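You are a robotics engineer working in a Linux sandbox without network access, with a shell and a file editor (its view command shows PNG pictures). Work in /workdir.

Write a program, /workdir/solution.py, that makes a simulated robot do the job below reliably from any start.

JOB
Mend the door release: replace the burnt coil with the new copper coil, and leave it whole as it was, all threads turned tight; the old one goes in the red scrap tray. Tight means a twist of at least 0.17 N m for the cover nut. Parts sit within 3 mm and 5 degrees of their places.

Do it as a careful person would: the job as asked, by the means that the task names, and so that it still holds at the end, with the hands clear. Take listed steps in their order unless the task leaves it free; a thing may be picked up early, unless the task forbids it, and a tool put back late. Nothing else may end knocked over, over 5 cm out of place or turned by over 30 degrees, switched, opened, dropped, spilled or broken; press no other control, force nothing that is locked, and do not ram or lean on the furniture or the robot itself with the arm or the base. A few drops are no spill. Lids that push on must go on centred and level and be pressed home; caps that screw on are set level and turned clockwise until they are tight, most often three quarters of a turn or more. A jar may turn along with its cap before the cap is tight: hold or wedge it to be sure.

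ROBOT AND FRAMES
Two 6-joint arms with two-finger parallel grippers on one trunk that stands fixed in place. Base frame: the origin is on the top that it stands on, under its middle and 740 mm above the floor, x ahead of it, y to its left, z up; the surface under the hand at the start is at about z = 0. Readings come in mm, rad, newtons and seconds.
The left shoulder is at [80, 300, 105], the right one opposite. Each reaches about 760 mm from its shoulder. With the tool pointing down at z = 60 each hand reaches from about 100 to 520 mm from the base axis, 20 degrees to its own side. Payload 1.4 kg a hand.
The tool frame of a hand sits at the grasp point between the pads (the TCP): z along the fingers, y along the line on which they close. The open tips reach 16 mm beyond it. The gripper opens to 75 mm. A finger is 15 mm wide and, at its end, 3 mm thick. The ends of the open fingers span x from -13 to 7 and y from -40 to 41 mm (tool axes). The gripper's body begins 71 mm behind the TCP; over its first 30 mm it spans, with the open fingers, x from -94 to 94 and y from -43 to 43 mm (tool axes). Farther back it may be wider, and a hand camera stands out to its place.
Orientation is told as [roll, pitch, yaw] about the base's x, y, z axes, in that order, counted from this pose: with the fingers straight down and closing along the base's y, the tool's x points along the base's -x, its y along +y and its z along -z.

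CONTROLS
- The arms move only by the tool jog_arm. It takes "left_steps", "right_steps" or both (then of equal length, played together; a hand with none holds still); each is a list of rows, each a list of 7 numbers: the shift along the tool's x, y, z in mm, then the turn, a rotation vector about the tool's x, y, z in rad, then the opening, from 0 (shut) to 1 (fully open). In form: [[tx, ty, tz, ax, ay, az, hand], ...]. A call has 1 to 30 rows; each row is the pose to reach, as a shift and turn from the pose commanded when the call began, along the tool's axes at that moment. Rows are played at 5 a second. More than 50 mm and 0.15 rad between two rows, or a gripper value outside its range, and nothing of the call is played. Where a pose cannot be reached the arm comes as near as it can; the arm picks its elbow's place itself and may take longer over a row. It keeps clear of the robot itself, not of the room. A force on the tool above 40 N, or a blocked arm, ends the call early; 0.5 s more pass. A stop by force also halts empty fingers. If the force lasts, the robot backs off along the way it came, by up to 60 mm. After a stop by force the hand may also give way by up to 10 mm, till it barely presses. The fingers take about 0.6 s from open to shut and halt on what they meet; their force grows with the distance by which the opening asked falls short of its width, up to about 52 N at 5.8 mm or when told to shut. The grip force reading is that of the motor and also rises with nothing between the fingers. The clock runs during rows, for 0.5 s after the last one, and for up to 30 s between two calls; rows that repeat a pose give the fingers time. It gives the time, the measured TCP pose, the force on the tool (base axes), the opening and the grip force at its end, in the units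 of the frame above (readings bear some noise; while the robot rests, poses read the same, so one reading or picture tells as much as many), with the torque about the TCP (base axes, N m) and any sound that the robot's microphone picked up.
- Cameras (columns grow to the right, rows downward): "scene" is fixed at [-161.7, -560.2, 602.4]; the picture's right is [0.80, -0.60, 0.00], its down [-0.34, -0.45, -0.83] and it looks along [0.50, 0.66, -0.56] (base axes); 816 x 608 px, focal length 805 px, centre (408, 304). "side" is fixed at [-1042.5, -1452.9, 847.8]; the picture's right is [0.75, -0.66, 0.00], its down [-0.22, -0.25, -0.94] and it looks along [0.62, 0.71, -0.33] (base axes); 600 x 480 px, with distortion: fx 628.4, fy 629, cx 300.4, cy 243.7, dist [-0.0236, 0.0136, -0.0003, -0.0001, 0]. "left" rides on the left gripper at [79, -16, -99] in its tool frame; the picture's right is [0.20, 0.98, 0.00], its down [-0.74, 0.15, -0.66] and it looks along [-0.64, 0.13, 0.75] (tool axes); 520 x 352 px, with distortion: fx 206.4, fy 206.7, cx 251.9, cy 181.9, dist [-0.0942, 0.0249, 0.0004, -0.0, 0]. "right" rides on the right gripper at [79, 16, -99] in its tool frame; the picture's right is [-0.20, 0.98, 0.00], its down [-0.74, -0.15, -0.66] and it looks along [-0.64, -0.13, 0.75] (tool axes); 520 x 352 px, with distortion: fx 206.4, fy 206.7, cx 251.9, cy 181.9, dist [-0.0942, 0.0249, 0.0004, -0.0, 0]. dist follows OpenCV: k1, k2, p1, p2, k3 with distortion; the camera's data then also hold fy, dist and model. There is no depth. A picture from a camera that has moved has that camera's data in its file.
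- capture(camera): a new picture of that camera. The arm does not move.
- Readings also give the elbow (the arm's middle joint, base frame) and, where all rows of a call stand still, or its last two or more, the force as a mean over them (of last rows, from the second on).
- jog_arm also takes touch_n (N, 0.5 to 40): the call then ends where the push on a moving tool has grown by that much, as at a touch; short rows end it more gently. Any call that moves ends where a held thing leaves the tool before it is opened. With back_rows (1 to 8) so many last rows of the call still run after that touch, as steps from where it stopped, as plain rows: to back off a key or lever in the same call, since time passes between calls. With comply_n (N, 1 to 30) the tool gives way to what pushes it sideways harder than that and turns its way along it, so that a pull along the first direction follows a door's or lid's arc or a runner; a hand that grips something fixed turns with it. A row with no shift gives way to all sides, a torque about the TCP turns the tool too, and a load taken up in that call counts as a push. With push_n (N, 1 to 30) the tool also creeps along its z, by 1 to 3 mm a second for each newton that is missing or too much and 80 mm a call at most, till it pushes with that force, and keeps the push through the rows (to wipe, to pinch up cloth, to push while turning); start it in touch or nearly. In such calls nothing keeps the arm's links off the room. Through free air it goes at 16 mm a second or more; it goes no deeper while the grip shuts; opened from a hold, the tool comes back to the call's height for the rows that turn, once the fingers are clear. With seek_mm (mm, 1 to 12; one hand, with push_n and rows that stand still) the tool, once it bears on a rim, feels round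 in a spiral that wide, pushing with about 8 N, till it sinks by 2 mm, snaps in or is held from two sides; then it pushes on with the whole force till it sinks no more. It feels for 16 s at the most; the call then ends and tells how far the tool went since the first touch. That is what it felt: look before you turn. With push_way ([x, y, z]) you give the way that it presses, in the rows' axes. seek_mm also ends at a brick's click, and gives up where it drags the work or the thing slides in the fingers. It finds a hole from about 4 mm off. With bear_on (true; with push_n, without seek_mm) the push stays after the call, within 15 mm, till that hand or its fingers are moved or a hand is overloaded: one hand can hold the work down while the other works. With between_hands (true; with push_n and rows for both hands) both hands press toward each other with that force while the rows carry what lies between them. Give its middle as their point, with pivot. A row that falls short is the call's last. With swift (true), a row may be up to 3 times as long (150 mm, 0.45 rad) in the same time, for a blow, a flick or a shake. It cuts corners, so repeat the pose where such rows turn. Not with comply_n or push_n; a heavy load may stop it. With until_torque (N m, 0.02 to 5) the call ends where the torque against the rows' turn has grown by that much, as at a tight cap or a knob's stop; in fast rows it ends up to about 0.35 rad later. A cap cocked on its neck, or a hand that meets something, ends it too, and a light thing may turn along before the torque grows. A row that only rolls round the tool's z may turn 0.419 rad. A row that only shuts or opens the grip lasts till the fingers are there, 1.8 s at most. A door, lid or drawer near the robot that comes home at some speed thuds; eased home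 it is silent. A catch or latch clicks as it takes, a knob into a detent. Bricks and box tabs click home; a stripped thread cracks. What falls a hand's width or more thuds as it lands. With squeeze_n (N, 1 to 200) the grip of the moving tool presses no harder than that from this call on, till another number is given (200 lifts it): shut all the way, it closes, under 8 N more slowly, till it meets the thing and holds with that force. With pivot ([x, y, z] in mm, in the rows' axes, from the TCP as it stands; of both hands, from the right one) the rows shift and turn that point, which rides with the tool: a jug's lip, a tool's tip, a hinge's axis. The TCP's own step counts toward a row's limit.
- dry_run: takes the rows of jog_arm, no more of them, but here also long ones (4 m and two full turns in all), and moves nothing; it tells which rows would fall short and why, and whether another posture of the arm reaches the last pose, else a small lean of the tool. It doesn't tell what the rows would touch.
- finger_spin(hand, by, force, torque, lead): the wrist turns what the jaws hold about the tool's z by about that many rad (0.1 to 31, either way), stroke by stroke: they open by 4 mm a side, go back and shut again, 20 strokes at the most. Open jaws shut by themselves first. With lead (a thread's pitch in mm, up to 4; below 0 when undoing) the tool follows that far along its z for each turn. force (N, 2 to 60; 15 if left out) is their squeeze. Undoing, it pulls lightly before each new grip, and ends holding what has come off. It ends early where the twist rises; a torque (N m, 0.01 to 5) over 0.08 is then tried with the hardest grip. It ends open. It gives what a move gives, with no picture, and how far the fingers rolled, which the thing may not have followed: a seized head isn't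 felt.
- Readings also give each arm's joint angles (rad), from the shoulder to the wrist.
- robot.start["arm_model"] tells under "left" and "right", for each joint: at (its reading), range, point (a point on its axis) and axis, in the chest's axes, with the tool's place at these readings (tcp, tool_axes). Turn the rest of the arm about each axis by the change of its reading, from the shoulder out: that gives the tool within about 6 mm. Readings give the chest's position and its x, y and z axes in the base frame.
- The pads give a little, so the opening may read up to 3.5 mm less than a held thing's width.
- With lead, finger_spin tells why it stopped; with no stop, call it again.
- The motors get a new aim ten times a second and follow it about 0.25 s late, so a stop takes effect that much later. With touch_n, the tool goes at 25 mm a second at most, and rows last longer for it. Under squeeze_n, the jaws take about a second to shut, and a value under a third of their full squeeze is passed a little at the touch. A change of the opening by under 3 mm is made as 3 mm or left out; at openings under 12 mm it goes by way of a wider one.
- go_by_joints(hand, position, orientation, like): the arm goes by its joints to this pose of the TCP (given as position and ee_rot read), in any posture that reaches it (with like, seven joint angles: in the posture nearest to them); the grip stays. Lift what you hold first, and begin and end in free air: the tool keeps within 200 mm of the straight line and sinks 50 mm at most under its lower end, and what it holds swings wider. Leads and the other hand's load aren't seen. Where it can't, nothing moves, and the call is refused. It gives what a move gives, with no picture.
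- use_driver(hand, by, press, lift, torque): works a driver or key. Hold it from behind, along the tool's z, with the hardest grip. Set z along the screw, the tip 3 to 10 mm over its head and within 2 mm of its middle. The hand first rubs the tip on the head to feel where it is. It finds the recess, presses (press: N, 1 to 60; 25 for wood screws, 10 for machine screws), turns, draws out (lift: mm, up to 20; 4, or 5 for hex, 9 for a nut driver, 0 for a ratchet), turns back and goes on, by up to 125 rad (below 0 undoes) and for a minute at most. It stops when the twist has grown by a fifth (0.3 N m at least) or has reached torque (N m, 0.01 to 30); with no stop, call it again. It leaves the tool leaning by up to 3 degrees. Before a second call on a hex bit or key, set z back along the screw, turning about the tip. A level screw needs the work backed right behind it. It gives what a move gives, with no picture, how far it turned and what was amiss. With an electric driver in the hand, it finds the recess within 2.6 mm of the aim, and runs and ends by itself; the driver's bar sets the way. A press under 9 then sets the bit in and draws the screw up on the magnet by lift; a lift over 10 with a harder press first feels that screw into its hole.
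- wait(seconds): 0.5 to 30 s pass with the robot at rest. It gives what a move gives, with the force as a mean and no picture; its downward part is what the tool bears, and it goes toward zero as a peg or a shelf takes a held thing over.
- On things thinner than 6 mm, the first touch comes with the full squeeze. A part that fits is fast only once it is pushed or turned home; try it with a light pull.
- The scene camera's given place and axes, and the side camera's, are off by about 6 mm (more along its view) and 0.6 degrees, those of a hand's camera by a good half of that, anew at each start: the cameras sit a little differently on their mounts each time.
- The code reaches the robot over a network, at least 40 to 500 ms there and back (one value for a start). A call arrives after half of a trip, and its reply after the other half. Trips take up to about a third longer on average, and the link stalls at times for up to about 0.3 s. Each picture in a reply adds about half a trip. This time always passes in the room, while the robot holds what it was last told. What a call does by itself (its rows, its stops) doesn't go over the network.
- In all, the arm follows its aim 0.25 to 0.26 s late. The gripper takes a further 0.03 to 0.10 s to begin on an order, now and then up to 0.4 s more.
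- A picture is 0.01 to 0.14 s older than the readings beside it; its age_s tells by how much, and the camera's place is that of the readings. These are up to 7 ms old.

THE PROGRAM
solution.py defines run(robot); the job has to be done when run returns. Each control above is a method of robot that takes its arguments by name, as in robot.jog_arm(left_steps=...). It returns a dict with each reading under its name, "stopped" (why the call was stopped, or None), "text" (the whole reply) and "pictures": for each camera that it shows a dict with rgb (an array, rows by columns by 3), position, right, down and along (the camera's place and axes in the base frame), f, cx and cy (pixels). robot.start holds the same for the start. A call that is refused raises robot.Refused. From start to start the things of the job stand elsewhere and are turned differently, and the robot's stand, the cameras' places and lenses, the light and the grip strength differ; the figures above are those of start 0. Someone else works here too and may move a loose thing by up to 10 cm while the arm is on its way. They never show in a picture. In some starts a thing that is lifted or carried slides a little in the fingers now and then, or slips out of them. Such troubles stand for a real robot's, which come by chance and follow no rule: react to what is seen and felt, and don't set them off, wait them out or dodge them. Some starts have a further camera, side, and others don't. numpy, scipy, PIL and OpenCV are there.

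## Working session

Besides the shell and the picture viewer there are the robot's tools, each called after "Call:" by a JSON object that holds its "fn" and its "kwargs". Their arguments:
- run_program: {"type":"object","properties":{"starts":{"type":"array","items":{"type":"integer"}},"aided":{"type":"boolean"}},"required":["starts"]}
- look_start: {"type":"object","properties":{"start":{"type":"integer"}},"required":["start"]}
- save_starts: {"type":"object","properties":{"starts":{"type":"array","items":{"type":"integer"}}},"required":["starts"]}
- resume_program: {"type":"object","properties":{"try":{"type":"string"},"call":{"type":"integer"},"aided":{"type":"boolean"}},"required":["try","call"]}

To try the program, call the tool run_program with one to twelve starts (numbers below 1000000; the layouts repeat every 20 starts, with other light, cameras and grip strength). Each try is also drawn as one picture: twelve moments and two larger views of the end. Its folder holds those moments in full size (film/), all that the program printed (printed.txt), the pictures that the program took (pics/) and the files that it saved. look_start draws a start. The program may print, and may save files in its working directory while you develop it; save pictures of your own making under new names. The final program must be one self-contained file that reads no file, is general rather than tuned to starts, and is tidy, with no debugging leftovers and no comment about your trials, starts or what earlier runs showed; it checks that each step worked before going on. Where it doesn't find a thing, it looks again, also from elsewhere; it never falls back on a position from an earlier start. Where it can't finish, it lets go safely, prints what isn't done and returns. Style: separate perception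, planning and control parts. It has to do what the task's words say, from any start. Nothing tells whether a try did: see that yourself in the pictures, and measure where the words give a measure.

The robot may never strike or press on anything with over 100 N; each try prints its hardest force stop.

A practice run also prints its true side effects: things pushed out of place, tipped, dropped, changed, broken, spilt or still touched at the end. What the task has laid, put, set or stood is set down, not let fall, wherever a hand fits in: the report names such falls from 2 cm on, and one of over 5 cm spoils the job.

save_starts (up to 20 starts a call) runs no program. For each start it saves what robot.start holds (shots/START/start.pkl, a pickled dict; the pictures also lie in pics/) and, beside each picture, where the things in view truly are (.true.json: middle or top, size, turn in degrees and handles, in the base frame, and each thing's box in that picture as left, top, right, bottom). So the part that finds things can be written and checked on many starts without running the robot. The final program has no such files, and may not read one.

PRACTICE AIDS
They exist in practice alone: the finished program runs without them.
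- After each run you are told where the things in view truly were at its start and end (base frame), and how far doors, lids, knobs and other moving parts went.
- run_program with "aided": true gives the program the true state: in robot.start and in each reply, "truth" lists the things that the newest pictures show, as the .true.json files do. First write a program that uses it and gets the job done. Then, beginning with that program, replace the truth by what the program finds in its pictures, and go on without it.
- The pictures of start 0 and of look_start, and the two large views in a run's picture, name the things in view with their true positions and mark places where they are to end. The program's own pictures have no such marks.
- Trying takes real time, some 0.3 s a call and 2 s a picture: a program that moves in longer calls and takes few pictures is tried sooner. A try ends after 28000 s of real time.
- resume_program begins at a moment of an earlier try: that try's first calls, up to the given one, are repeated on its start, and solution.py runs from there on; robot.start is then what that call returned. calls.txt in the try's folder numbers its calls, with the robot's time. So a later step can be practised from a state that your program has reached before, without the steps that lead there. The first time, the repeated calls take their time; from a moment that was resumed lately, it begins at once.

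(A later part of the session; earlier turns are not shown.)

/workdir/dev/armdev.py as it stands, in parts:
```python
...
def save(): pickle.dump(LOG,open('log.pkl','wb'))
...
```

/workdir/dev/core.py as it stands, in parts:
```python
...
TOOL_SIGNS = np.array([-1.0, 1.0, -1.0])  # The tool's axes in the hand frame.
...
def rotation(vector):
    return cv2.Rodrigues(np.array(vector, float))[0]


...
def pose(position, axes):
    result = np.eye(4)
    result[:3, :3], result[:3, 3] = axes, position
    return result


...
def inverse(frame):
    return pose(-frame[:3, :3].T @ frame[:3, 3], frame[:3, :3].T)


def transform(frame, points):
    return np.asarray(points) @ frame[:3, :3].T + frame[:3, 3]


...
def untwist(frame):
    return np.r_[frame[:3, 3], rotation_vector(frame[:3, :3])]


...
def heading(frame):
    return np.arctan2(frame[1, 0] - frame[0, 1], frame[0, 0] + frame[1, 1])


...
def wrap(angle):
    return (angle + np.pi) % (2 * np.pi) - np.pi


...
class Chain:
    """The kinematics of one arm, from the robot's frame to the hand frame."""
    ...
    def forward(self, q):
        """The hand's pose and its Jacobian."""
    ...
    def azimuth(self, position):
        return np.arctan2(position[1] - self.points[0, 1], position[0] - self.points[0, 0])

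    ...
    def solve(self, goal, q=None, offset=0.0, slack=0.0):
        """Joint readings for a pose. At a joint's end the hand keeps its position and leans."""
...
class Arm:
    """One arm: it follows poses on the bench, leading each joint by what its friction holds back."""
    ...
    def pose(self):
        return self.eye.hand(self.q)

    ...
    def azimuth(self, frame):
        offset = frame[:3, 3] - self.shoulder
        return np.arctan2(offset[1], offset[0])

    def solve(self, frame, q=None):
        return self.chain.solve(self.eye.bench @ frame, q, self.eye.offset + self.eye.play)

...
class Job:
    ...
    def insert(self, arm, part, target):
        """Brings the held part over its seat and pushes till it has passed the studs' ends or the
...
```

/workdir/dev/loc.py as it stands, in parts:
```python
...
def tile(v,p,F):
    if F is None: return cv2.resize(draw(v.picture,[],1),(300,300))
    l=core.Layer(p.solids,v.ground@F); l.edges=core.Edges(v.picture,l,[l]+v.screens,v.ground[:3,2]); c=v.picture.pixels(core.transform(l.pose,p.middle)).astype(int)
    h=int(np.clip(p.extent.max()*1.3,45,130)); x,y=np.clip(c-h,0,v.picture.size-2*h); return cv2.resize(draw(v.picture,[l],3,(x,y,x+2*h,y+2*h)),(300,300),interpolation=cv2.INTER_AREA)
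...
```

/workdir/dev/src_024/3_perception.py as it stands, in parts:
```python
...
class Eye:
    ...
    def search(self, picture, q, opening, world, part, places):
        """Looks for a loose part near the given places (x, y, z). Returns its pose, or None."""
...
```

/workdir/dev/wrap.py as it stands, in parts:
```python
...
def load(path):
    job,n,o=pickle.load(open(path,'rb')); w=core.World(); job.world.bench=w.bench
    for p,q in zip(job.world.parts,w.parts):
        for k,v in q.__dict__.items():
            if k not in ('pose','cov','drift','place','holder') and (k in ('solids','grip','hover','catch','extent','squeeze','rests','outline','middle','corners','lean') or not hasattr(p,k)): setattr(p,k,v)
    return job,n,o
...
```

```bash
cd /workdir && cat src/1_geometry.py; cat dev/wrap.py; cat dev/solution_wrap.py | head -30; cat dev/inc.sh dev/ts.sh
```

```text
"""Mend the door release: take it apart, swap the burnt coil for the new one, put it together.

Lengths are in mm, angles in rad, and poses are 4 x 4 matrices in these frames:
  bench: on the table under the middle of the release's cover, z up, the latch housing at -y;
  part:  at the middle of a part's underside, z up, x along its length;
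  hand:  at the grasp point, z up the fingers, x away from the camera, the jaws closing along y.

The arms' readings are degrees off, so each hand is guided by its own camera: the edges of models
of the things are fitted to its pictures, which tells where the hand and the things truly are.
"""
import copy
import itertools

import cv2
import numpy as np


class Setback(Exception):
    """A step went wrong in a way that another attempt may mend."""


class Unfinished(Exception):
    """The job cannot go on."""


# ------------------------------------------------------------------------------------------------
# Geometry
# ------------------------------------------------------------------------------------------------

TOOL_SIGNS = np.array([-1.0, 1.0, -1.0])  # The tool's axes in the hand frame.
ACROSS, UP = np.eye(3)[1:]


def rotation(vector):
    return cv2.Rodrigues(np.array(vector, float))[0]


def rotation_vector(axes):
    return cv2.Rodrigues(np.array(axes, float))[0].ravel()


def aligning(way, goal):
    """The rotation vector that turns one unit vector into another."""
    axis = np.cross(way, goal) + [1e-9, 0, 0]
    return axis / np.linalg.norm(axis) * np.arccos(np.clip(way @ goal, -1, 1))


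def nearest_rotation(axes):
    u, _, v = np.linalg.svd(axes)
    return u @ v


def pose(position, axes):
    result = np.eye(4)
    result[:3, :3], result[:3, 3] = axes, position
    return result


def level(x=0.0, y=0.0, z=0.0, yaw=0.0):
    return pose([x, y, z], rotation([0, 0, yaw]))


def raised(frame, height):
    return level(z=height) @ frame


def inverse(frame):
    return pose(-frame[:3, :3].T @ frame[:3, 3], frame[:3, :3].T)


def transform(frame, points):
    return np.asarray(points) @ frame[:3, :3].T + frame[:3, 3]


def twist(motion):
    """The pose given by a shift and a rotation vector."""
    return pose(motion[:3], rotation(motion[3:]))


def untwist(frame):
    return np.r_[frame[:3, 3], rotation_vector(frame[:3, :3])]


def adjoint(frame):
    """Carries a small twist from the axes of `frame` to those it is given in."""
    axes = frame[:3, :3]
    return np.block([[axes, np.cross(frame[:3, 3], axes.T).T], [np.zeros((3, 3)), axes]])


def heading(frame):
    return np.arctan2(frame[1, 0] - frame[0, 1], frame[0, 0] + frame[1, 1])


def tilt(frame):
    return np.arccos(np.clip(frame[2, 2], -1, 1))


def wrap(angle):
    return (angle + np.pi) % (2 * np.pi) - np.pi


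def variance(*deviations):
    return np.diag(np.square(np.array(deviations, float)))


def in_axes(frame, covariance):
    """The covariance of a twist, told along the axes of `frame`."""
    turn = np.kron(np.eye(2), frame[:3, :3].T)
    return turn @ covariance @ turn.T


def matrix_root(covariance):
    values, vectors = np.linalg.eigh(covariance)
    return vectors * np.sqrt(np.maximum(values, 0))


def grid(xs, ys):
    return np.array(list(itertools.product(xs, ys)), float)


def spaced(low, high, step):
    return np.linspace(low, high, int(np.ceil((high - low) / step)) + 1)


import sys,os,pickle,copy,time,traceback
sys.path.insert(0,'/workdir/dev')
import importlib, numpy as np, cv2
core=importlib.import_module(os.environ.get('CORE','core'))
np.set_printoptions(precision=2,suppress=True,linewidth=220)
KEY=['nutA','nutB','cover','bar','burnt','coil','tray']
TN={'cover nut':'nut','release cover':'cover','copper coil':'coil','burnt coil':'burnt','red scrap tray':'tray'}
class S: n=0; out=None; truth=None; origin=None; looks=0; job=None; t=0
def say(*a):
    if S.out: print('[%d]'%S.n,*a,file=S.out,flush=True)
def f(v,k=1): return '('+' '.join('%.*f'%(k,x) for x in v)+')'
def pf(T):
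    y=core.heading(T); l=core.rotation_vector(core.rotation([0,0,-y])@T[:3,:3])
    return f(T[:3,3])+f(np.degrees([l[0],l[1],y]))
class Proxy:
    def __init__(s,r): s.r=r; s.start=r.start; s.Refused=r.Refused; s.note(r.start)
    def note(s,d):
        if 'truth' in d:
            S.truth=[t for t in d['truth'] if 'centre' in t and 'size' in t]
            for t in S.truth:
                if t['name']=='repair board' and S.origin is None: S.origin=np.array([t['centre'][0]-20,t['centre'][1]+10,0])
    def __getattr__(s,name):
        def call(**kw):
            S.n+=1
            try: d=getattr(s.r,name)(**kw)
            except s.Refused as e: S.n-=1; say('REFUSED',name,e); raise
            s.note(d)
            if name=='capture': S.shot=d['pictures'][kw['camera']]
            else:
                side='left' if 'left_steps' in kw or kw.get('hand')=='left' else 'right'
                extra=[l for l in d['text'].split('\n') if not l.startswith(('left_','right_','chest','time_s','left joints','right joints','stops so far'))]
                rows=kw.get(side+'_steps',[]); S.t=d.get('time_s')
                say('   ',name,side,len(rows),{k:v for k,v in kw.items() if not k.endswith('steps')} or '','t',S.t,'w',d.get(side+'_grip_width'),'F',d.get(side+'_contact_force'),'Mz',d.get(side+'_ft_torque',[0]*3)[2],extra or '')
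            return d
        return call
def states(w): return [(p.place,None if p.pose is None else p.pose.copy(),p.cov,p.drift) for p in w.parts]
def truth_of(key,est):
    if not S.truth or S.origin is None: return None
    c=[t for t in S.truth if TN.get(t['name'],'bar' if ('bar' in t['name'] or 'retain' in t['name']) else None)==key.rstrip('AB')]
    if not c: return None
    return min(c,key=lambda t:np.linalg.norm(np.array(t['centre'])-S.origin-est))
def mid(p,T): return core.transform(T,[0,0,{'cover nut':8,'retainer bar':5}.get(p.name,p.extent[2]/2)])
def install():
    E=core.Eye; obs=E.observe
    def observe(s,picture,q,opening,world):
        snap=dict(eye=copy.deepcopy(s),states=states(world),q=q,opening=opening,shot={k:v for k,v in S.shot.items() if k!='rgb'},png=cv2.imencode('.png',S.shot['rgb'])[1],truth=S.truth,origin=S.origin)
        pickle.dump(snap,open('look_%04d.pkl'%S.n,'wb')); before=s.hand(q); t0=time.time(); S.looks+=1
        L=obs(s,picture,q,opening,world)
        if L is None: say('LOOK FAILED',pf(before)); return L
        H=s.hand(q); txt=''
        for k,p in zip(KEY,world.parts):
            if p in L and L[p].sought>3:
                txt+=' %s:%.2f/%d'%(k,L[p].quality,L[p].sought)
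                T=H@p.pose if p.place=='held' else p.pose; t=truth_of(k,mid(p,T))
                if p.place=='held': txt+='HELD'+pf(p.pose)+'at'+pf(T)
                if t:
                    e=mid(p,T)-(np.array(t['centre'])-S.origin)
                    if np.abs(e).max()>1.3 or p.place=='held': txt+='err'+f(e)+('tilt%s'%t['tilt'] if t['tilt'] else '')
        say('look',pf(H),'jump',f(H[:3,3]-before[:3,3]),'bench:%.2f/%d'%(L['bench'].quality,L['bench'].sought)+txt,'%.1fs'%(time.time()-t0))
        return L
    E.observe=observe
    def traced(cls,name):
        fn=getattr(cls,name)
        def g(*a,**k):
            def nm(x):
                if isinstance(x,core.Part): return KEY[S.job.world.parts.index(x)]
                if isinstance(x,core.Arm): return x.side
                if isinstance(x,core.Sighting): return 'ev%.0f q%.2f '%(x.evidence,x.quality)+f(x.pose[:3,3])+'up'+f(x.pose[2,:3],2)
                if isinstance(x,np.ndarray) and x.shape==(4,4): return pf(x)
                if isinstance(x,(float,int,bool,np.bool_)): return '%.2f'%x
                if isinstance(x,tuple): return '<'+' '.join(nm(y) for y in x)+'>'
                return ''
            say('>',name,*[nm(x) for x in a])
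            try: r=fn(*a,**k)
            except (core.Setback,core.Unfinished) as e: say('<',name,'RAISED',e); raise
            if r is not None: say('<',name,nm(r))
            return r
        setattr(cls,name,staticmethod(g) if isinstance(cls,type) and isinstance(cls.__dict__[name],staticmethod) else g)
    rec=core.Job.recover
    def recover(s):
        checkpoint(s,S.step,'ck_r%04d.pkl'%S.n); return rec(s)
    core.Job.recover=recover
    for n in 'drag survey spot find seek_fallen travel settle pick park put_down insert turn_nut comes_away start_nut recover rest'.split():
        if hasattr(core.Job,n): traced(core.Job,n)
    for n in 'plan_drag plan_pick plan_parking plan_turning locate locate_upright'.split(): traced(core,n)
    tr=core.Arm._track
    def track(s,path,*a,**k):
        q0=s.q.copy(); r=tr(s,path,*a,**k); P=np.array([q0]+list(path)); run=[]
        for j in range(6):
            d=np.diff(P[:,j])[::-1]; d=d[np.abs(d)>1e-4]
            if not len(d): run.append(0); continue
            n=np.argmax(np.r_[np.sign(d)!=np.sign(d[0]),True]); run.append(d[:n].sum())
        cmd=s.chain.solve(s.command,s.q,slack=.1); e=s.eye.hand(s.q)[:3,3]-s.eye.hand(path[-1])[:3,3]
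        say('    track',s.side,'run',f(np.array(run)*1e3,0),'err',f((s.q-path[-1])*1e3,0),'lag',f((cmd-s.q)*1e3,0),'mm',f(e))
        pickle.dump((S.n,s.side,P,s.q.copy(),cmd,bool(s.held),s.jaws),open('track.pkl','ab'))
        return r
    core.Arm._track=track
    traced(core.Arm,'press'); traced(core.Arm,'approach'); traced(core.Arm,'rub'); traced(E,'calibrate')
def inject(p_drop,bias,seed):
    """deliberate drops during carries, and a bias at insertion"""
    rng=np.random.default_rng(seed); fol=core.Arm.follow; S.drops={}
    def follow(s,frames,jaws=None):
        if s.held and len(frames)>2 and S.in_travel:
            key=(S.step,); P=np.array([s.pose[:3,3]]+[x[:3,3] for x in frames]); d=np.cumsum(np.linalg.norm(np.diff(P,axis=0),axis=1))
            if d[-1]>15 and S.drops.get(key,0)<1 and rng.random()<p_drop*(1 if d[-1]>50 else .3):
                S.drops[key]=1; k=int(np.searchsorted(d,rng.uniform(.1,1)*d[-1])); path=s._joint_path(frames[:k+3]); k=min(k,len(path)-1)
                say('INJECT drop',s.held.name,'at',pf(frames[k]@s.held.pose)); w=min(s.opening+14,75)
                path=path+[path[-1]]*2; j=[0]*k+[w]*3+[0]*9
                s._track(path,s.lead,0,j[:len(path)+2]); s.set_jaws(0); raise core.Setback('injected')
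        return fol(s,frames,jaws)
    core.Arm.follow=follow; tr=core.Job.travel
    def travel(*a,**k):
        S.in_travel=True
        try: return tr(*a,**k)
        finally: S.in_travel=False
    core.Job.travel=travel; S.in_travel=False
    if bias:
        st=core.Job.settle
        def settle(s,arm,part,goal,points,tol):
            if part.holder and S.drops.get(('b',S.step)) is None:
                S.drops[('b',S.step)]=1; a=rng.uniform(0,6.28); D=core.level(bias*np.cos(a),bias*np.sin(a)); say('INJECT bias',f(D[:2,3]))
                return st(s,arm,part,lambda:D@goal(),points,tol)
            return st(s,arm,part,goal,points,tol)
        core.Job.settle=settle
def checkpoint(job,i,name=None):
    r=job.robot; job.robot=None
    for a in job.arms: a.robot=None
    pickle.dump((job,S.n,S.origin),open(name or 'ck_%02d.pkl'%i,'wb')); say('RECOVER step' if name else 'CHECKPOINT step',i,'call',S.n)
    job.robot=r
    for a in job.arms: a.robot=r
def load(path):
    job,n,o=pickle.load(open(path,'rb')); w=core.World(); job.world.bench=w.bench
    for p,q in zip(job.world.parts,w.parts):
        for k,v in q.__dict__.items():
            if k not in ('pose','cov','drift','place','holder') and (k in ('solids','grip','hover','catch','extent','squeeze','rests','outline','middle','corners','lean') or not hasattr(p,k)): setattr(p,k,v)
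    return job,n,o
def run(robot,resume=None,first=0,upto=99,after=None,drop=0,bias=0,at=None):
    S.out=open('trace.txt','w'); say('WALL',time.strftime('%H:%M:%S')); install(); robot=Proxy(robot); inject(drop,bias,int(abs(sum(robot.start['left_position']))*1000)+first); t0=time.time()
    if resume:
        job,S.n,S.origin=load('/workdir/runs/%s/ck_%s.pkl'%(resume,'r%04d'%at if at else '%02d'%first)); job.robot=robot
        for a in job.arms: a.robot=robot
    else: job=core.Job(robot)
    S.job=job; steps=job.steps(); ok=True
    try:
        for i,(name,step,subject) in enumerate(steps):
            if i<first: continue
            checkpoint(job,i)
            if i>=upto: break
            say('STEP',i,name); S.step=i
            try:
                if at and i==first:
                    first_try=[1]; real=step
                    def step(x):
                        if first_try: first_try.pop(); raise core.Setback('resumed')
                        return real(x)
                job.persist(step,subject)
            except (core.Unfinished,robot.Refused) as e:
                print('STOPPED at step',i,name,e); ok=False; break
        if after: after(job,robot)
        if upto==99 or not ok: job.withdraw()
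    except Exception:
        traceback.print_exc(); ok=False; say(traceback.format_exc())
    for a in job.arms: say(a.side,'offset',f(a.eye.offset*1e3,0),'bench',pf(a.eye.bench),'origin',S.origin,'lead',f(a.lead[0]*1e3,0),f(a.lead[1]*1e3,0))
    say('WALL',time.strftime('%H:%M:%S')); print('OK' if ok else 'FAILED','calls',S.n,'looks',S.looks,'t',S.t,'real %.0f'%(time.time()-t0))
def replay(path):
    s=pickle.load(open(path,'rb')); w=core.World()
    for p,st in zip(w.parts,s['states']): p.place,p.pose,p.cov,p.drift=st
    shot=dict(s['shot'],rgb=cv2.imdecode(s['png'],1)); S.truth,S.origin=s['truth'],s['origin']
    return s['eye'],core.Picture(shot),s['q'],s['opening'],w
def draw(pic,layers,k=2,crop=None,gain=1.2):
    im=cv2.resize((pic.rgb*gain).clip(0,255).astype(np.uint8)[:,:,::-1],None,fx=k,fy=k,interpolation=cv2.INTER_CUBIC)
    for l in layers:
        e=l.edges
        if e is None or not len(e): continue
        uv=pic.pixels(core.transform(l.pose,e.points)); o,st=e.match(pic,2); m=o-((uv-e.pixels)*e.across).sum(1)[:,None]; ok=(st*(np.abs(m)<1)).max(1)
        for p,g,pale in zip(uv,ok,e.pale):
            cv2.circle(im,tuple(int(v) for v in np.round(((p+.5)*k-.5)*16)),14,((255,200,0) if pale else (0,255,0)) if g>.3 else (0,0,255),-1,cv2.LINE_AA,4)
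    return im if crop is None else im[crop[1]*k:crop[3]*k,crop[0]*k:crop[2]*k]
import sys; sys.path.insert(0,'/workdir/dev')
import wrap
def run(robot):
    k=int(abs(sum(robot.start['right_position']))*10)
    wrap.run(robot,drop=0.3,bias=2.5*(k%2))
#!/bin/bash
# inc.sh RUNPREFIX : list incidents
for r in /workdir/runs/$1*; do echo "== $(basename $r): $(grep CHECKPOINT $r/trace.txt | awk '{printf "%s@%s ",$4,$6}')"; grep -E "RAISED|LOOK FAILED|REFUSED|Traceback" $r/trace.txt | awk '{if($1!=p)print; p=$1}' | cut -c1-110; done
#!/bin/bash
F="run \(|> settle|> press|< measure|< .*RAISED.*XXXX|> recover|(left|right) [0-9]+  w [0-9.]+ F.*Mz -?[0-9.]+ $"; S='s/ (nutA|nutB|cover|bar|tray|coil|burnt):[0-9.]+\/[0-9]+( |$)/ /g; s/ (nutA|nutB|cover|bar|tray|coil|burnt):[0-9.]+\/[0-9]+( |$)/ /g; s/jump \([^)]*\)//'
W=400 /workdir/dev/tr.sh $1 $2 $3 "$F|${4:-NOTHING}" | sed -E "$S" | cut -c1-${C:-190}
```

```bash
cd /workdir && grep -n "meet the robot" runs/029_start131/trace.txt | head -3 | cut -c1-700; grep -n REFUSED runs/029_start131/trace.txt | cut -c1-400; grep -l "meet the robot" runs/*/trace.txt; grep -l "out of reach" runs/*/trace.txt; python3 - <<'E'
import pickle
s=pickle.load(open('shots/0/start.pkl','rb'))
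import json
print(json.dumps(s['arm_model']['left']))
E
```

```text
766:[313]     jog_arm left 19  t 1035.0 w 56.3 F [4.5, -2.8, 2.7] Mz 0.11 ["left hand out of reach, approached as far as the arm can: row 15 (row 15: the arm would meet the robot's body; short by 12.0 mm and 0.157 rad)"]
789:[316]     jog_arm left 9  t 1039.9 w 56.3 F [0.0, -0.8, -0.7] Mz -0.01 ["left hand out of reach, approached as far as the arm can: row 4 (row 4: the arm would meet the robot's body; short by 2.0 mm and 0.14 rad)"]
812:[319]     jog_arm left 9  t 1044.7 w 56.3 F [0.2, -1.2, -1.1] Mz 0.04 ["left hand out of reach, approached as far as the arm can: row 4 (row 4: the arm would meet the robot's body; short by 2.0 mm and 0.122 rad)"]
882:[328] REFUSED go_by_joints it found no way there; nothing moved
runs/029_start131/trace.txt
runs/021_start0/trace.txt
runs/025_start53/trace.txt
runs/029_start131/trace.txt
{"at": [0.01414, 0.43267, 0.00017, 1.35228, 1.35228, 1.55195, 0.01902], "range": [[-2.58309, 3.01942], [-1.53589, 2.05949], [0.0, 0.0], [0.03491, 3.05433], [-1.53589, 1.53589], [0.03491, 3.10669], [-2.05949, 2.05949]], "point": [[60.0, 300.0, -40.9], [80.0, 299.7, 0.0], [80.0, 299.7, 0.0], [190.7, 298.1, 239.7], [442.8, 294.5, 246.2], [482.6, 294.0, 172.4], [443.3, 293.9, 136.9]], "axis": [[0.0, 0.0, -1.0], [0.0142, 0.9999, 0.0], [0.0, 0.0, 0.0], [0.0142, 0.9999, 0.0], [0.0142, 0.9999, 0.0], [0.9999, -0.0142, 0.0043], [-0.004, 0.0189, 0.9998]], "slides": [false, false, false, false, false, false, false], "tcp": [399.8, 291.2, 5.8], "tool_axes": [[-1.0, -0.0049, -0.0039], [-0.0048, 0.9998, -0.0189], [0.004, -0.0189, -0.9998]]}
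```

```bash
cd /workdir && sed -n 1,322p src/2_things.py | grep -v "^$" | sed -n 1,300p
```

```text
# ------------------------------------------------------------------------------------------------
# Models of the things
# ------------------------------------------------------------------------------------------------
GREEN, BOARD, CREAM, WHITE = (98, 130, 106), (200, 195, 180), (205, 196, 172), (215, 208, 195)
SLATE, STEEL, BLACK, BROWN = (68, 69, 72), (140, 140, 132), (52, 50, 50), (90, 66, 50)
GOLD, COPPER, BLUE, RED = (215, 160, 50), (178, 88, 36), (64, 102, 176), (166, 52, 50)
SHADE = (136, 130, 119)
BOARD_TOP, BOARD_X, BOARD_Y = 8.0, (-115.0, 153.8), (-360.0, 339.2)
TRAY_FLOOR = 4.0
STUD_Y, STUD_TOP, PITCH = 32.0, 72.0, 1.0
LENGTHWISE = -np.pi / 2
# The ways in which parts can lie, each told by the part's own direction that then points up.
UPRIGHT, ON_SIDE, ON_END, UPSIDE_DOWN = BOX_RESTS = np.array([UP, ACROSS, [1, 0, 0], -UP])
NUT_RESTS = np.array([[0, np.sin(angle), np.cos(angle)] for angle in np.radians([0, 53, 84, 180])])
class Solid:
    """A convex body between a lower and an upper outline, with points along its edges.
    `trust` weighs its edges in a fit; below zero, it also voids the edges that border on it.
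    """
    def __init__(self, lower, upper, z0, z1, colour, frame=None, smooth=False, step=2.5, trust=1.0):
        frame = np.eye(4) if frame is None else frame
        count = len(lower)
        low = np.c_[np.array(lower, float), np.full(count, z0)]
        high = np.c_[np.array(upper, float), np.full(count, z1)]
        sides = np.cross(np.roll(low, -1, 0) - low, high - low)
        sides /= np.linalg.norm(sides, axis=1)[:, None]
        self.normals = np.vstack([sides, [0, 0, 1], [0, 0, -1]]) @ frame[:3, :3].T
        self.offsets = np.r_[(sides * low).sum(1), z1, -z0] + self.normals @ frame[:3, 3]
        low, high = transform(frame, low), transform(frame, high)
        self.corners = np.vstack([low, high])
        self.middle = self.corners.mean(0)
        self.radius = np.linalg.norm(self.corners - self.middle, axis=1).max()
        self.colour, self.trust = np.array(colour, float), trust
        rows = []
        for i in range(count if trust > 0 else 0):
            following = (i + 1) % count
            for a, b, other_face, rounded in ((high[i], high[following], count, False),
                                              (low[i], low[following], count + 1, False),
                                              (low[i], high[i], (i - 1) % count, smooth)):
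                length = np.linalg.norm(b - a)
                n = max(1, round(length / step))
                rows += [np.r_[a + (b - a) * (k + 0.5) / n, (b - a) / n, i, other_face, rounded]
                         for k in range(n)]
        rows = np.reshape(rows, (-1, 9))
        self.points, self.strides = rows[:, :3], rows[:, 3:6]
        self.faces, self.rounded = rows[:, 6:8].astype(int), rows[:, 8] > 0
    def moved(self, frame):
        other = copy.copy(self)
        other.normals, other.strides = self.normals @ frame[:3, :3].T, self.strides @ frame[:3, :3].T
        other.offsets = self.offsets + other.normals @ frame[:3, 3]
        other.points, other.corners, other.middle = (
            transform(frame, points) for points in (self.points, self.corners, self.middle))
        return other
    def edges_facing(self, eye):
        front = (self.normals @ eye > self.offsets)[self.faces]
        return np.where(self.rounded, front[:, 0] ^ front[:, 1], front[:, 0] | front[:, 1])
    def hit(self, eye, rays):
        """The distance along each ray to the solid, and the face that it meets."""
        slope = rays @ self.normals.T
        reach = (self.offsets - self.normals @ eye) / np.where(slope == 0, 1e-12, slope)
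        entering = np.where(slope < 0, reach, -np.inf)
        near, far = entering.max(1), np.where(slope >= 0, reach, np.inf).min(1)
        return np.where((near < far) & (near > 0), near, np.inf), entering.argmax(1)
def rectangle(xs, ys):
    (x0, x1), (y0, y1) = sorted(xs), sorted(ys)
    return [[x0, y0], [x1, y0], [x1, y1], [x0, y1]]
def box(xs, ys, zs, colour, **options):
    return Solid(rectangle(xs, ys), rectangle(xs, ys), *zs, colour, **options)
def cylinder(x, y, radius, zs, colour, sides=24, **options):
    angles = np.arange(sides) * 2 * np.pi / sides
    radius *= 2 / (1 + np.cos(np.pi / sides))
    outline = np.c_[x + radius * np.cos(angles), y + radius * np.sin(angles)]
    return Solid(outline, outline, *zs, colour, smooth=True, **options)
def bench_solids():
    """The mat, the board, the jig and the release's body in it."""
    solids = [box((-175, 180), (-420, 400), (-5, 0), GREEN, trust=0),
              box(BOARD_X, BOARD_Y, (0, BOARD_TOP), BOARD, step=6, trust=0.7),
              box((-26.9, 26.9), (-115, 55.3), (8, 20), STEEL, trust=0.6),
              box((-26.8, 5.8), (-115.3, -107), (20, 47.4), STEEL, trust=0.6),
              box((-26.8, 5.8), (-63.8, -56.3), (20, 47.4), STEEL, trust=0.6),
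              box((5.8, 26.9), (-115.3, -56.2), (20, 47), STEEL, trust=0.6),
              box((-25, 5.8), (-107, -63.8), (20, 44), GOLD, trust=-1)]
    for s in (-1, 1):
        solids += [box((27.3 * s, 35.6 * s), (-123.9, -94.1), (8, 15), SLATE),
                   box((27.3 * s, 35.6 * s), (33.8, 63.8), (8, 15), SLATE),
                   box((11.2 * s, 27.3 * s), (-123.9, -115.5), (8, 15), SLATE),
                   box((11.2 * s, 27.3 * s), (55.5, 63.8), (8, 15), SLATE),
                   box((13.6 * s, 16.55 * s), (-21.55, 21.55), (20, 27), BLACK),
                   box((-13.6, 13.6), (18.6 * s, 21.55 * s), (20, 27), BLACK),
                   box((-6, 6), (7 * s, 13 * s), (20, 20.1), GOLD, step=1.5),
                   cylinder(0, STUD_Y * s, 3, (20, STUD_TOP), STEEL, sides=10, trust=-1)]
    return solids
def board_rim():
    """A screen over the board's outline, which would pass for the edge of a pale part."""
    strips = [((x - 7, x + 7), BOARD_Y) for x in BOARD_X] + [(BOARD_X, (y - 9, y + 9)) for y in BOARD_Y]
    return [box(xs, ys, (0, BOARD_TOP + 0.1), BOARD, trust=-1) for xs, ys in strips]
def holes(radius, top):
    return [cylinder(s * STUD_Y, 0, radius, (top - 1, top + 0.02), (25, 25, 30), sides=16)
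            for s in (-1, 1)]
def nut_solids():
    """A cover nut's head, the crown on it, the collar under it and the bore in that."""
    return [cylinder(0, 0, 11.8, (5.3, 14.5), BLACK), cylinder(0, 0, 8, (14.5, 16), BLACK, trust=0),
            cylinder(0, 0, 7.4, (0, 5.3), BLACK),
            cylinder(0, 0, 3, (-0.02, 1), (8, 8, 8), sides=16, trust=2)]
def cover_solids():
    """The cover's shell, the shade in its open underside and the holes for the studs."""
    return [box((-54, 54), (-27, 27), (0, 42), CREAM), box((-51, 51), (-24, 24), (-0.02, 1), SHADE),
            *holes(3.8, 42)]
def coil_solids(winding, bobbin):
    along_x = pose([0, 0, 14.2], rotation([0, np.pi / 2, 0]))
    return [cylinder(0, 0, 12.9, (-14.2, 14.2), winding, frame=along_x),
            box((-14.2, 14.2), (-12.9, 12.9), (0, 2), bobbin),
            *(box((14.2 * s, 18.15 * s), (-12.9, 12.9), (0, 27), bobbin) for s in (-1, 1))]
def tray_solids():
    solids = [box((-53, 53), (-48, 48), (0, TRAY_FLOOR), RED, trust=0)]
    for s in (-1, 1):
        solids += [box((-55, 55), (48 * s, 50 * s), (0, 26.5), RED, step=4),
                   box((53 * s, 55 * s), (-48, 48), (0, 26.5), RED, step=4)]
    return solids
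# Sections of a finger from its tip up: height, extent along x, inner and outer face along y.
FINGER = np.array([[-16.0, -4.8, 5.4, 0.25, 2.32],
                   [-11.1, -6.3, 9.6, -0.05, 3.03],
                   [5.5, -5.5, 24.2, 0.38, 5.37],
                   [45.0, -7.2, 58.8, 2.71, 19.28]])
def gripper_solids(opening, swell=0.0, trust=1.0):
    solids = [box((-40, 94), (-90, 90), (66, 110), BLACK, trust=-1)]
    for s in (-1, 1):
        sections = [rectangle((x0 - swell, x1 + swell),
                              (s * (opening / 2 + inner - swell), s * (opening / 2 + outer + swell)))
                    for _, x0, x1, inner, outer in FINGER]
        for i, share in enumerate((1, 1, 0.5)):
            solids.append(Solid(sections[i], sections[i + 1], FINGER[i, 0] - swell,
                                FINGER[i + 1, 0], BLACK, step=1.5, trust=trust * share))
        solids.append(box((-10, 80), (s * (opening / 2 - 1), s * (opening / 2 + 30)), (40, 75),
                          BLACK, trust=-1))
    return solids
class Part:
    """A loose thing: its shape, how to handle it, and where it is believed to be.
    `rests` are the ways it can lie, `grip` is the height of the grasp point, `lean` how far a hand
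    has room to lean at it, `poise` how far its weight lies above its middle, and `catch` how far
    above its seat it stands when it misses the studs or the pocket. `pose` is in the bench frame,
    or in the hand frame while `holder` has it.
    """
    def __init__(self, name, solids, rests=(UPRIGHT,), grip=0.0, squeeze=28, lean=0.62, poise=0.0,
                 seat=None, catch=0.0, hover=None, turns=(0.0,), is_round=False):
        self.name, self.solids, self.rests, self.poise = name, solids, rests, poise
        self.grip, self.squeeze, self.lean = grip, squeeze, lean
        self.seat, self.catch, self.turns, self.is_round = seat, catch, turns, is_round
        self.hover = catch + 3.5 if hover is None else hover
        self.corners = np.vstack([solid.corners for solid in solids])
        self.extent = np.ptp(self.corners, axis=0)
        self.middle = np.array([0, 0, self.extent[2] / 2])
        footprint = grid(*(spaced(-half, half, 9) for half in self.extent[:2] / 2))
        self.outline = np.vstack([np.c_[footprint, np.full(len(footprint), height)]
                                  for height in (0, self.extent[2])])
        self.shroud = box(*np.transpose(self.middle + np.outer([-1, 1], self.extent / 2 + 3)), BLACK,
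                          trust=-1)
        self.pose, self.cov, self.drift = None, None, None
        self.place, self.holder, self.failed_grips, self.drags = 'unknown', None, [], 0
    @property
    def centre(self):
        return transform(self.pose, self.middle)
    def width(self, grip):
        """Its width between the jaws of a hand at `grip` in its own frame."""
        return self.extent[np.abs(grip[:3, 1]).argmax()]
    def faces(self, up):
        """Its rests and their like round its own z; if it is round, those toward `up`."""
        yaws = [np.arctan2(-up[0], up[1])] if self.is_round else [0, np.pi]
        return [rotation([0, 0, yaw]) @ rest for rest in self.rests for yaw in yaws]
    def stature(self, face):
        """The height of its weight when it lies with `face` up."""
        return ((self.middle + self.poise * UP - self.corners) @ face).max()
    def falls_to(self, up):
        """The face that is up once it has been let go with its own direction `up` upward."""
        return max(self.faces(up), key=lambda face: face @ up / self.stature(face))
    def turned(self, frame, face, way):
        """A pose of it, turned about its middle till its own direction `face` points along `way`."""
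        axes = rotation(aligning(frame[:3, :3] @ face, way)) @ frame[:3, :3]
        return pose(transform(frame, self.middle) - axes @ self.middle, axes)
    def squared(self, frame):
        """Its pose in a hand once the jaws have squared and centred it."""
        if self.is_round:
            frame = frame @ level(yaw=np.arctan2(-frame[1, 0], frame[1, 1]))
        face = max([*np.eye(3), *-np.eye(3)], key=lambda normal: normal @ frame[1, :3])
        return level(y=-transform(frame, self.middle)[1]) @ self.turned(frame, face, ACROSS)
    def lowered(self, frame, floor):
        return raised(frame, floor - transform(frame, self.corners)[:, 2].min())
    def resting(self, frame, floor):
        """The pose into which it falls from `frame` on to the height `floor`."""
        return self.lowered(self.turned(frame, self.falls_to(frame[2, :3]), UP), floor)
    def attitudes(self, rests):
        """Its poses, at all headings, when it lies at the origin in one of these ways."""
        frames = []
        for rest in rests:
            frame = self.lowered(self.turned(level(*-self.middle), rest, UP), 0)
            spans, flat = np.abs(frame[:3, :3]) @ self.extent, abs(rest[2]) > 0.99
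            yaws = spaced(0, np.pi if flat else 2 * np.pi, 12 / np.hypot(*spans[:2]))[1:]
            frames += [level(yaw=yaw) @ frame for yaw in ([0.0] if flat and self.is_round else yaws)]
        return frames
    def looseness(self, frame, flat):
        """The covariance of its points being a mm off `frame`: any way, or only sliding if `flat`."""
        spans, free = np.abs(frame[:3, :3]) @ self.extent, float(not flat)
        turns = np.array([free, free, 1]) / (np.sqrt(spans @ spans - spans ** 2) / 2)
        into = adjoint(pose(self.middle, frame[:3, :3].T))
        return into @ variance(1, 1, free, *turns) @ into.T
    def same_way_round(self, frame):
        """A pose of it or the one half a turn round that looks alike, whichever is nearer its last."""
        last = frame if self.pose is None else self.pose
        return frame if last[:3, 0] @ frame[:3, 0] >= 0 else frame @ level(yaw=np.pi)
    def believe(self, place, frame, cov, drift, holder=None):
        """Sets where it is, how well that is known, and how much that loosens between looks."""
        self.place, self.pose, self.cov, self.drift, self.holder = place, frame, cov, drift, holder
    def lay(self, frame, flat=True, doubt=1.5):
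        """Notes it as lying loose, either `flat` on a face or propped up."""
        looseness = self.looseness(frame, flat)
        self.believe('loose', frame, looseness * doubt ** 2, looseness * 0.1)
    def lose(self, frame):
        self.believe('unknown', frame, None, None)
    def mount(self, height=0.0):
        rise = 0.5 if self.is_round else 0.0
        self.believe('mounted', raised(self.seat, height), variance(0.4, 0.4, rise, 0, 0, 0.004),
                     variance(0.03, 0.03, rise, 0, 0, 0))
class World:
    """All the things of the job."""
    def __init__(self):
        def seat(height, y=0.0):
            return level(0, y, height, LENGTHWISE)
        def nut(y):
            return Part('cover nut', nut_solids(), NUT_RESTS, 19.5, squeeze=200, seat=seat(62, y),
                        catch=10, turns=(0.0, np.pi / 2, np.pi), is_round=True)
        def coil(name, winding, bobbin):
            return Part(name, coil_solids(winding, bobbin), BOX_RESTS, 28, seat=seat(20), catch=7.5,
                        turns=(0.0, np.pi))
        self.bench = bench_solids()
        self.nuts = [nut(STUD_Y), nut(-STUD_Y)]
        self.cover = Part('cover', cover_solids(), BOX_RESTS, 32, lean=0.79, poise=6, seat=seat(20),
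                          catch=14, hover=31)
        self.bar = Part('retainer bar', [box((-41, 41), (-8, 8), (0, 9), BLUE)] + holes(3.6, 9),
                        (UPRIGHT, ON_SIDE), 20, seat=seat(48), catch=24)
        self.burnt = coil('burnt coil', (46, 42, 40), BROWN)
        self.coil = coil('new coil', COPPER, WHITE)
        self.tray = Part('scrap tray', tray_solids())
        self.parts = self.nuts + [self.cover, self.bar, self.burnt, self.coil, self.tray]
        for part in self.nuts + [self.cover, self.bar, self.burnt]:
            part.mount()
    def standing(self, *besides):
        """The parts whose place on the bench is known."""
        return [part for part in self.parts
                if part.place in ('mounted', 'loose') and part not in besides]
    def astray(self, *besides):
        """The parts that have been lost sight of."""
        return [part for part in self.parts
                if part.place == 'unknown' and part.pose is not None and part not in besides]
    def held(self):
        return [part for part in self.parts if part.place == 'held']
    def in_tray(self, part):
        return part.place == self.tray.place == 'loose' and bool(
            (np.abs(transform(inverse(self.tray.pose), part.centre)) < (44, 39, 26)).all())
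```

```bash
cd /workdir && cat > solution.py <<'E'
import sys; sys.path.insert(0,'/workdir/dev')
import numpy as np, pickle, time
import core
from core import *
def run(robot):
    rng=np.random.default_rng(int(abs(sum(robot.start['left_position']))*1000))
    out=[]; t0=time.time()
    arms=[Arm(robot,s) for s in ('left','right')]
    while len(out)<900 and time.time()-t0<500:
        arm=arms[rng.integers(2)]; s=1 if arm.side=='left' else -1
        r=rng.uniform(90,300); az=rng.uniform(-1.5,0.7)*s
        p=np.array([60+r*np.cos(az),300*s+r*np.sin(az),rng.choice([rng.uniform(18,60),rng.uniform(60,170)],p=[.65,.35])])
        yaw=az+rng.uniform(-2.1,2.1); lean=rng.choice([0,rng.uniform(-.8,.8)],p=[.4,.6]); roll=rng.choice([0,rng.uniform(-.7,.7)],p=[.8,.2])
        F=pose(p,rotation([0,0,yaw])@rotation([roll,lean,0]))
        q=arm.chain.solve(F); H=arm.chain.forward(q)[0]
        e=untwist(inverse(F)@H)
        if np.linalg.norm(e[:3])>1 or np.linalg.norm(e[3:])>.03: continue
        rows=[]
        for qq in np.linspace(arm.q,q,7)[1:]:
            m=untwist(inverse(arm.command)@arm.chain.forward(qq)[0])
            rows.append([*(m*np.tile(TOOL_SIGNS,2)).tolist(),0.75])
        try: d=robot.dry_run(**{arm.side+'_steps':rows})
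        except robot.Refused as ex:
            print('refused',ex); continue
        if len(out)<12: print(arm.side,p.round(),d['text'])
        out.append((arm.side,q,H,d['text']))
    pickle.dump(out,open('dry.pkl','wb')); print(len(out),time.time()-t0)
E
```

```text
(no output)
```

Call:
{"fn": "run_program", "kwargs": {"starts": [0,1]}}

```text
start 0: the program ran to its end; ended at 120 s after 900 calls; force stops 0; side effects: none; picture: runs/030_start0/film.png
truly, at the start (base frame, mm): copper coil middle [308.0, 304.0, 22.0], turned 171.0 degrees; release cover middle [335.0, 10.0, 41.0], turned -90.0 degrees; cover nut middle [335.0, 42.0, 70.0], turned -90.0 degrees; cover nut middle [335.0, -22.0, 70.0], turned -90.0 degrees; red scrap tray top [355.0, -265.0, 12.0], turned -90.0 degrees; red scrap tray middle [355.0, -265.0, 22.0], turned -90.0 degrees; orange t-shirt middle [617.0, 433.0, 44.0], its own corners (two of the hem, then the upper outer ends) [[523.0, 425.0, 4.0], [627.0, 452.0, 2.0], [536.0, 304.0, 12.0], [548.0, 492.0, 1.0]], the middle of its top edge [727.0, 401.0, 4.0], 12% lying open; yellow duster middle [617.0, -422.0, 21.0], its own corners [[702.0, -378.0, 1.0], [663.0, -466.0, 1.0], [667.0, -451.0, 3.0], [561.0, -332.0, 1.0]], 22% lying open; release body middle [335.0, -20.0, 40.0], turned -90.0 degrees; repair board middle [355.0, 0.0, 8.0], turned -90.0 degrees; brown postal box middle [348.0, -415.0, -193.0], turned -90.0 degrees; release leaflet middle [635.0, 37.0, 133.0], turned -90.0 degrees; brown postal box back wall middle [454.0, -415.0, -193.0], turned to -0.0 degrees (shut 90.0, open 0.0); brown postal box lid middle [555.0, -415.0, -193.0], turned to 0.0 degrees (shut 90.0, open 0.0); brown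 postal box right side middle [348.0, -531.0, -193.0], turned to 0.0 degrees (shut 90.0, open 0.0); brown postal box right back ear middle [454.0, -530.0, -193.0], turned to 0.0 degrees (shut 90.0, open 0.0)
truly, at the end (base frame, mm): copper coil middle [308.0, 304.0, 22.0], turned 171.0 degrees; release cover middle [335.0, 10.0, 41.0], turned -90.0 degrees; cover nut middle [335.0, 42.0, 70.0], turned -90.0 degrees; cover nut middle [335.0, -22.0, 70.0], turned -90.0 degrees; red scrap tray top [355.0, -265.0, 12.0], turned -90.0 degrees; red scrap tray middle [355.0, -265.0, 22.0], turned -90.0 degrees; orange t-shirt middle [617.0, 433.0, 44.0], its own corners (two of the hem, then the upper outer ends) [[523.0, 425.0, 4.0], [627.0, 452.0, 2.0], [536.0, 304.0, 12.0], [548.0, 492.0, 1.0]], the middle of its top edge [727.0, 401.0, 4.0], 12% lying open; yellow duster middle [617.0, -422.0, 21.0], its own corners [[702.0, -378.0, 1.0], [663.0, -466.0, 1.0], [667.0, -451.0, 3.0], [561.0, -332.0, 1.0]], 22% lying open; release body middle [335.0, -20.0, 40.0], turned -90.0 degrees; repair board middle [355.0, 0.0, 8.0], turned -90.0 degrees; brown postal box middle [348.0, -415.0, -193.0], turned -90.0 degrees; brown postal box back wall middle [454.0, -415.0, -193.0], turned to -0.0 degrees (shut 90.0, open 0.0); release leaflet middle [635.0, 37.0, 133.0], turned -90.0 degrees; brown postal box lid middle [555.0, -415.0, -193.0], turned to 0.0 degrees (shut 90.0, open 0.0); brown postal box right side middle [348.0, -531.0, -193.0], turned to 0.0 degrees (shut 90.0, open 0.0); brown postal box right back ear middle [454.0, -530.0, -193.0], turned to 0.0 degrees (shut 90.0, open 0.0)
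truly, parts that move: brown postal box back wall turns from 90 (shut) to 0 (open) degrees: -0 at the start, -0 to -0 on the way, -0 at the end; brown postal box lid turns from 90 (shut) to 0 (open) degrees: 0 at the start, 0 to 0 on the way, 0 at the end; brown postal box right side turns from 90 (shut) to 0 (open) degrees: 0 at the start, 0 to 0 on the way, 0 at the end; brown postal box right back ear turns from 90 (shut) to 0 (open) degrees: 0 at the start, 0 to 0 on the way, 0 at the end
right [ 161. -385.   90.] every row is in reach
right [ 231. -139.   58.] every row is in reach
left [142. 162. 132.] every row is in reach
right [225. -96.  64.] every row is in reach
left [319. 302.  54.] every row is in reach
right [ 324. -378.  115.] every row is in reach
left [208. 255.  57.] left hand would fall short: row 6 (row 6: the arm would meet the robot's body; short by 17.0 mm and 0.035 rad; no clear posture reaches the last pose from here; it does with the tool turned by [0.017, 0.262, 0.0] rad about the base axes)
right [ 148. -262.   73.] right hand would fall short: row 6 (row 6: the arm would meet the robot's body; short by 20.0 mm and 0.052 rad; no clear posture reaches the last pose from here)
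left [289. 324. 141.] every row is in reach
right [  81. -176.   28.] right hand would fall short: row 5, 6 (row 5: the arm would meet the robot's body; short by 16.0 mm and 0.175 rad; no clear posture reaches the last pose from here)
left [273. 196. 110.] every row is in reach
left [162. 306.  25.] left hand would fall short: row 6 (row 6: the arm would meet the robot's body; short by 43.0 mm and 0.262 rad; no clear posture reaches the last pose from here; it does with the tool turned by [-0.087, 0.524, 0.0] rad about the base axes)
900 142.27194833755493

start 1: the program ran to its end; ended at 51 s after 900 calls; force stops 0; side effects: none; picture: runs/030_start1/film.png
truly, at the start (base frame, mm): copper coil middle [306.0, 328.0, 22.0], turned 24.0 degrees; release cover middle [235.0, 60.0, 41.0], turned -90.0 degrees; cover nut middle [235.0, 92.0, 70.0], turned -90.0 degrees; cover nut middle [235.0, 28.0, 70.0], turned -90.0 degrees; red scrap tray top [255.0, -215.0, 12.0], turned -90.0 degrees; yellow duster middle [517.0, -372.0, 21.0], its own corners [[602.0, -328.0, 1.0], [563.0, -416.0, 1.0], [567.0, -401.0, 3.0], [461.0, -282.0, 1.0]], 22% lying open; red scrap tray middle [255.0, -215.0, 22.0], turned -90.0 degrees; release leaflet middle [502.0, 103.0, 133.0], turned -90.0 degrees; orange t-shirt middle [517.0, 483.0, 44.0], its own corners (two of the hem, then the upper outer ends) [[423.0, 475.0, 4.0], [527.0, 502.0, 2.0], [436.0, 354.0, 12.0], [448.0, 542.0, 1.0]], the middle of its top edge [627.0, 451.0, 4.0], 12% lying open; repair board middle [255.0, 50.0, 8.0], turned -90.0 degrees; release body middle [235.0, 30.0, 40.0], turned -90.0 degrees
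truly, at the end (base frame, mm): copper coil middle [306.0, 328.0, 22.0], turned 24.0 degrees; release cover middle [235.0, 60.0, 41.0], turned -90.0 degrees; cover nut middle [235.0, 92.0, 70.0], turned -90.0 degrees; cover nut middle [235.0, 28.0, 70.0], turned -90.0 degrees; red scrap tray top [255.0, -215.0, 12.0], turned -90.0 degrees; yellow duster middle [517.0, -372.0, 21.0], its own corners [[602.0, -328.0, 1.0], [563.0, -416.0, 1.0], [567.0, -401.0, 3.0], [461.0, -282.0, 1.0]], 22% lying open; red scrap tray middle [255.0, -215.0, 22.0], turned -90.0 degrees; release leaflet middle [502.0, 103.0, 133.0], turned -90.0 degrees; orange t-shirt middle [517.0, 483.0, 44.0], its own corners (two of the hem, then the upper outer ends) [[423.0, 475.0, 4.0], [527.0, 502.0, 2.0], [436.0, 354.0, 12.0], [448.0, 542.0, 1.0]], the middle of its top edge [627.0, 451.0, 4.0], 12% lying open; repair board middle [255.0, 50.0, 8.0], turned -90.0 degrees; release body middle [235.0, 30.0, 40.0], turned -90.0 degrees
left [277. 435.  43.] every row is in reach
left [133. 141.  25.] every row is in reach
right [ 182. -230.   25.] every row is in reach
right [126. -23.  86.] every row is in reach
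left [301. 161.  20.] every row is in reach
left [223. 230.  20.] every row is in reach
right [ 233. -262.   72.] every row is in reach
left [90.  2. 24.] left hand would fall short: row 6 (row 6: the arm would meet the robot's body; short by 24.0 mm and 0.105 rad; no clear posture reaches the last pose from here)
left [191. 357.  27.] every row is in reach
left [106. 142.  58.] every row is in reach
left [ 97. 213.  97.] left hand would fall short: row 5, 6 (row 5: the arm would meet the robot's body; short by 23.0 mm and 0.332 rad; no clear posture reaches the last pose from here)
right [ 277. -284.   99.] every row is in reach
900 103.84205770492554
```

```bash
cd /workdir && cp dev/core027.py solution.py; ls runs | tail -3
```

```text
029_start139
030_start0
030_start1
```

```bash
cd /workdir && cat > dev/t50.py <<'E'
import sys; sys.path.insert(0,'/workdir/dev')
import numpy as np,pickle,re,collections
from core import *
D=[]
for k in (0,1):
    st=pickle.load(open(f'shots/{k}/start.pkl','rb'))
    ch={s:Chain(st['arm_model'][s],np.array(st['chest position'])) for s in ('left','right')}
    for side,q,H,t in pickle.load(open(f'runs/030_start{k}/dry.pkl','rb')):
        m=re.search(r'fall short: row ([0-9, ]+) \(',t)
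        rows=[int(x) for x in m.group(1).split(',')] if m else []
        why=re.search(r'\(row \d+: ([^;]*)',t); 
        D.append((side,q,H,6 in rows,why.group(1) if why else '',ch[side],rows))
print(collections.Counter((d[3],d[4]) for d in D))
pickle.dump(D,open('dev/dry.pkl','wb'))
from PIL import Image,ImageDraw
im=Image.new('RGB',(1500,500),'white'); dr=ImageDraw.Draw(im)
for side,q,H,bad,why,c,rows in D:
    s=1 if side=='left' else -1
    p=H[:3,3]; r=np.hypot(p[0]-60,p[1]*s-300); col='red' if bad else 'green'
    x,y=250-(p[1]*s-200)*.8,420-p[0]*1.1; dr.ellipse([x-2,y-2,x+2,y+2],fill=col)
    az=c.azimuth(p); rel=wrap(heading(H)-az)*s
    x,y=750+rel*100,480-r*1.5; dr.ellipse([x-2,y-2,x+2,y+2],fill=col)
    g=transform(H,[0,0,120]); r2=np.hypot(g[0]-60,g[1]*s-300)
    x,y=1250+rel*100,480-r2*1.3; dr.ellipse([x-2,y-2,x+2,y+2],fill=col)
im.save('dev/a.png')
E
python3 dev/t50.py
```

```text
Counter({(False, ''): 1474, (True, "the arm would meet the robot's body"): 314, (True, 'joint 6 at its end (1 is at the shoulder)'): 11, (True, 'joint 4 at its end (1 is at the shoulder)'): 1})
```

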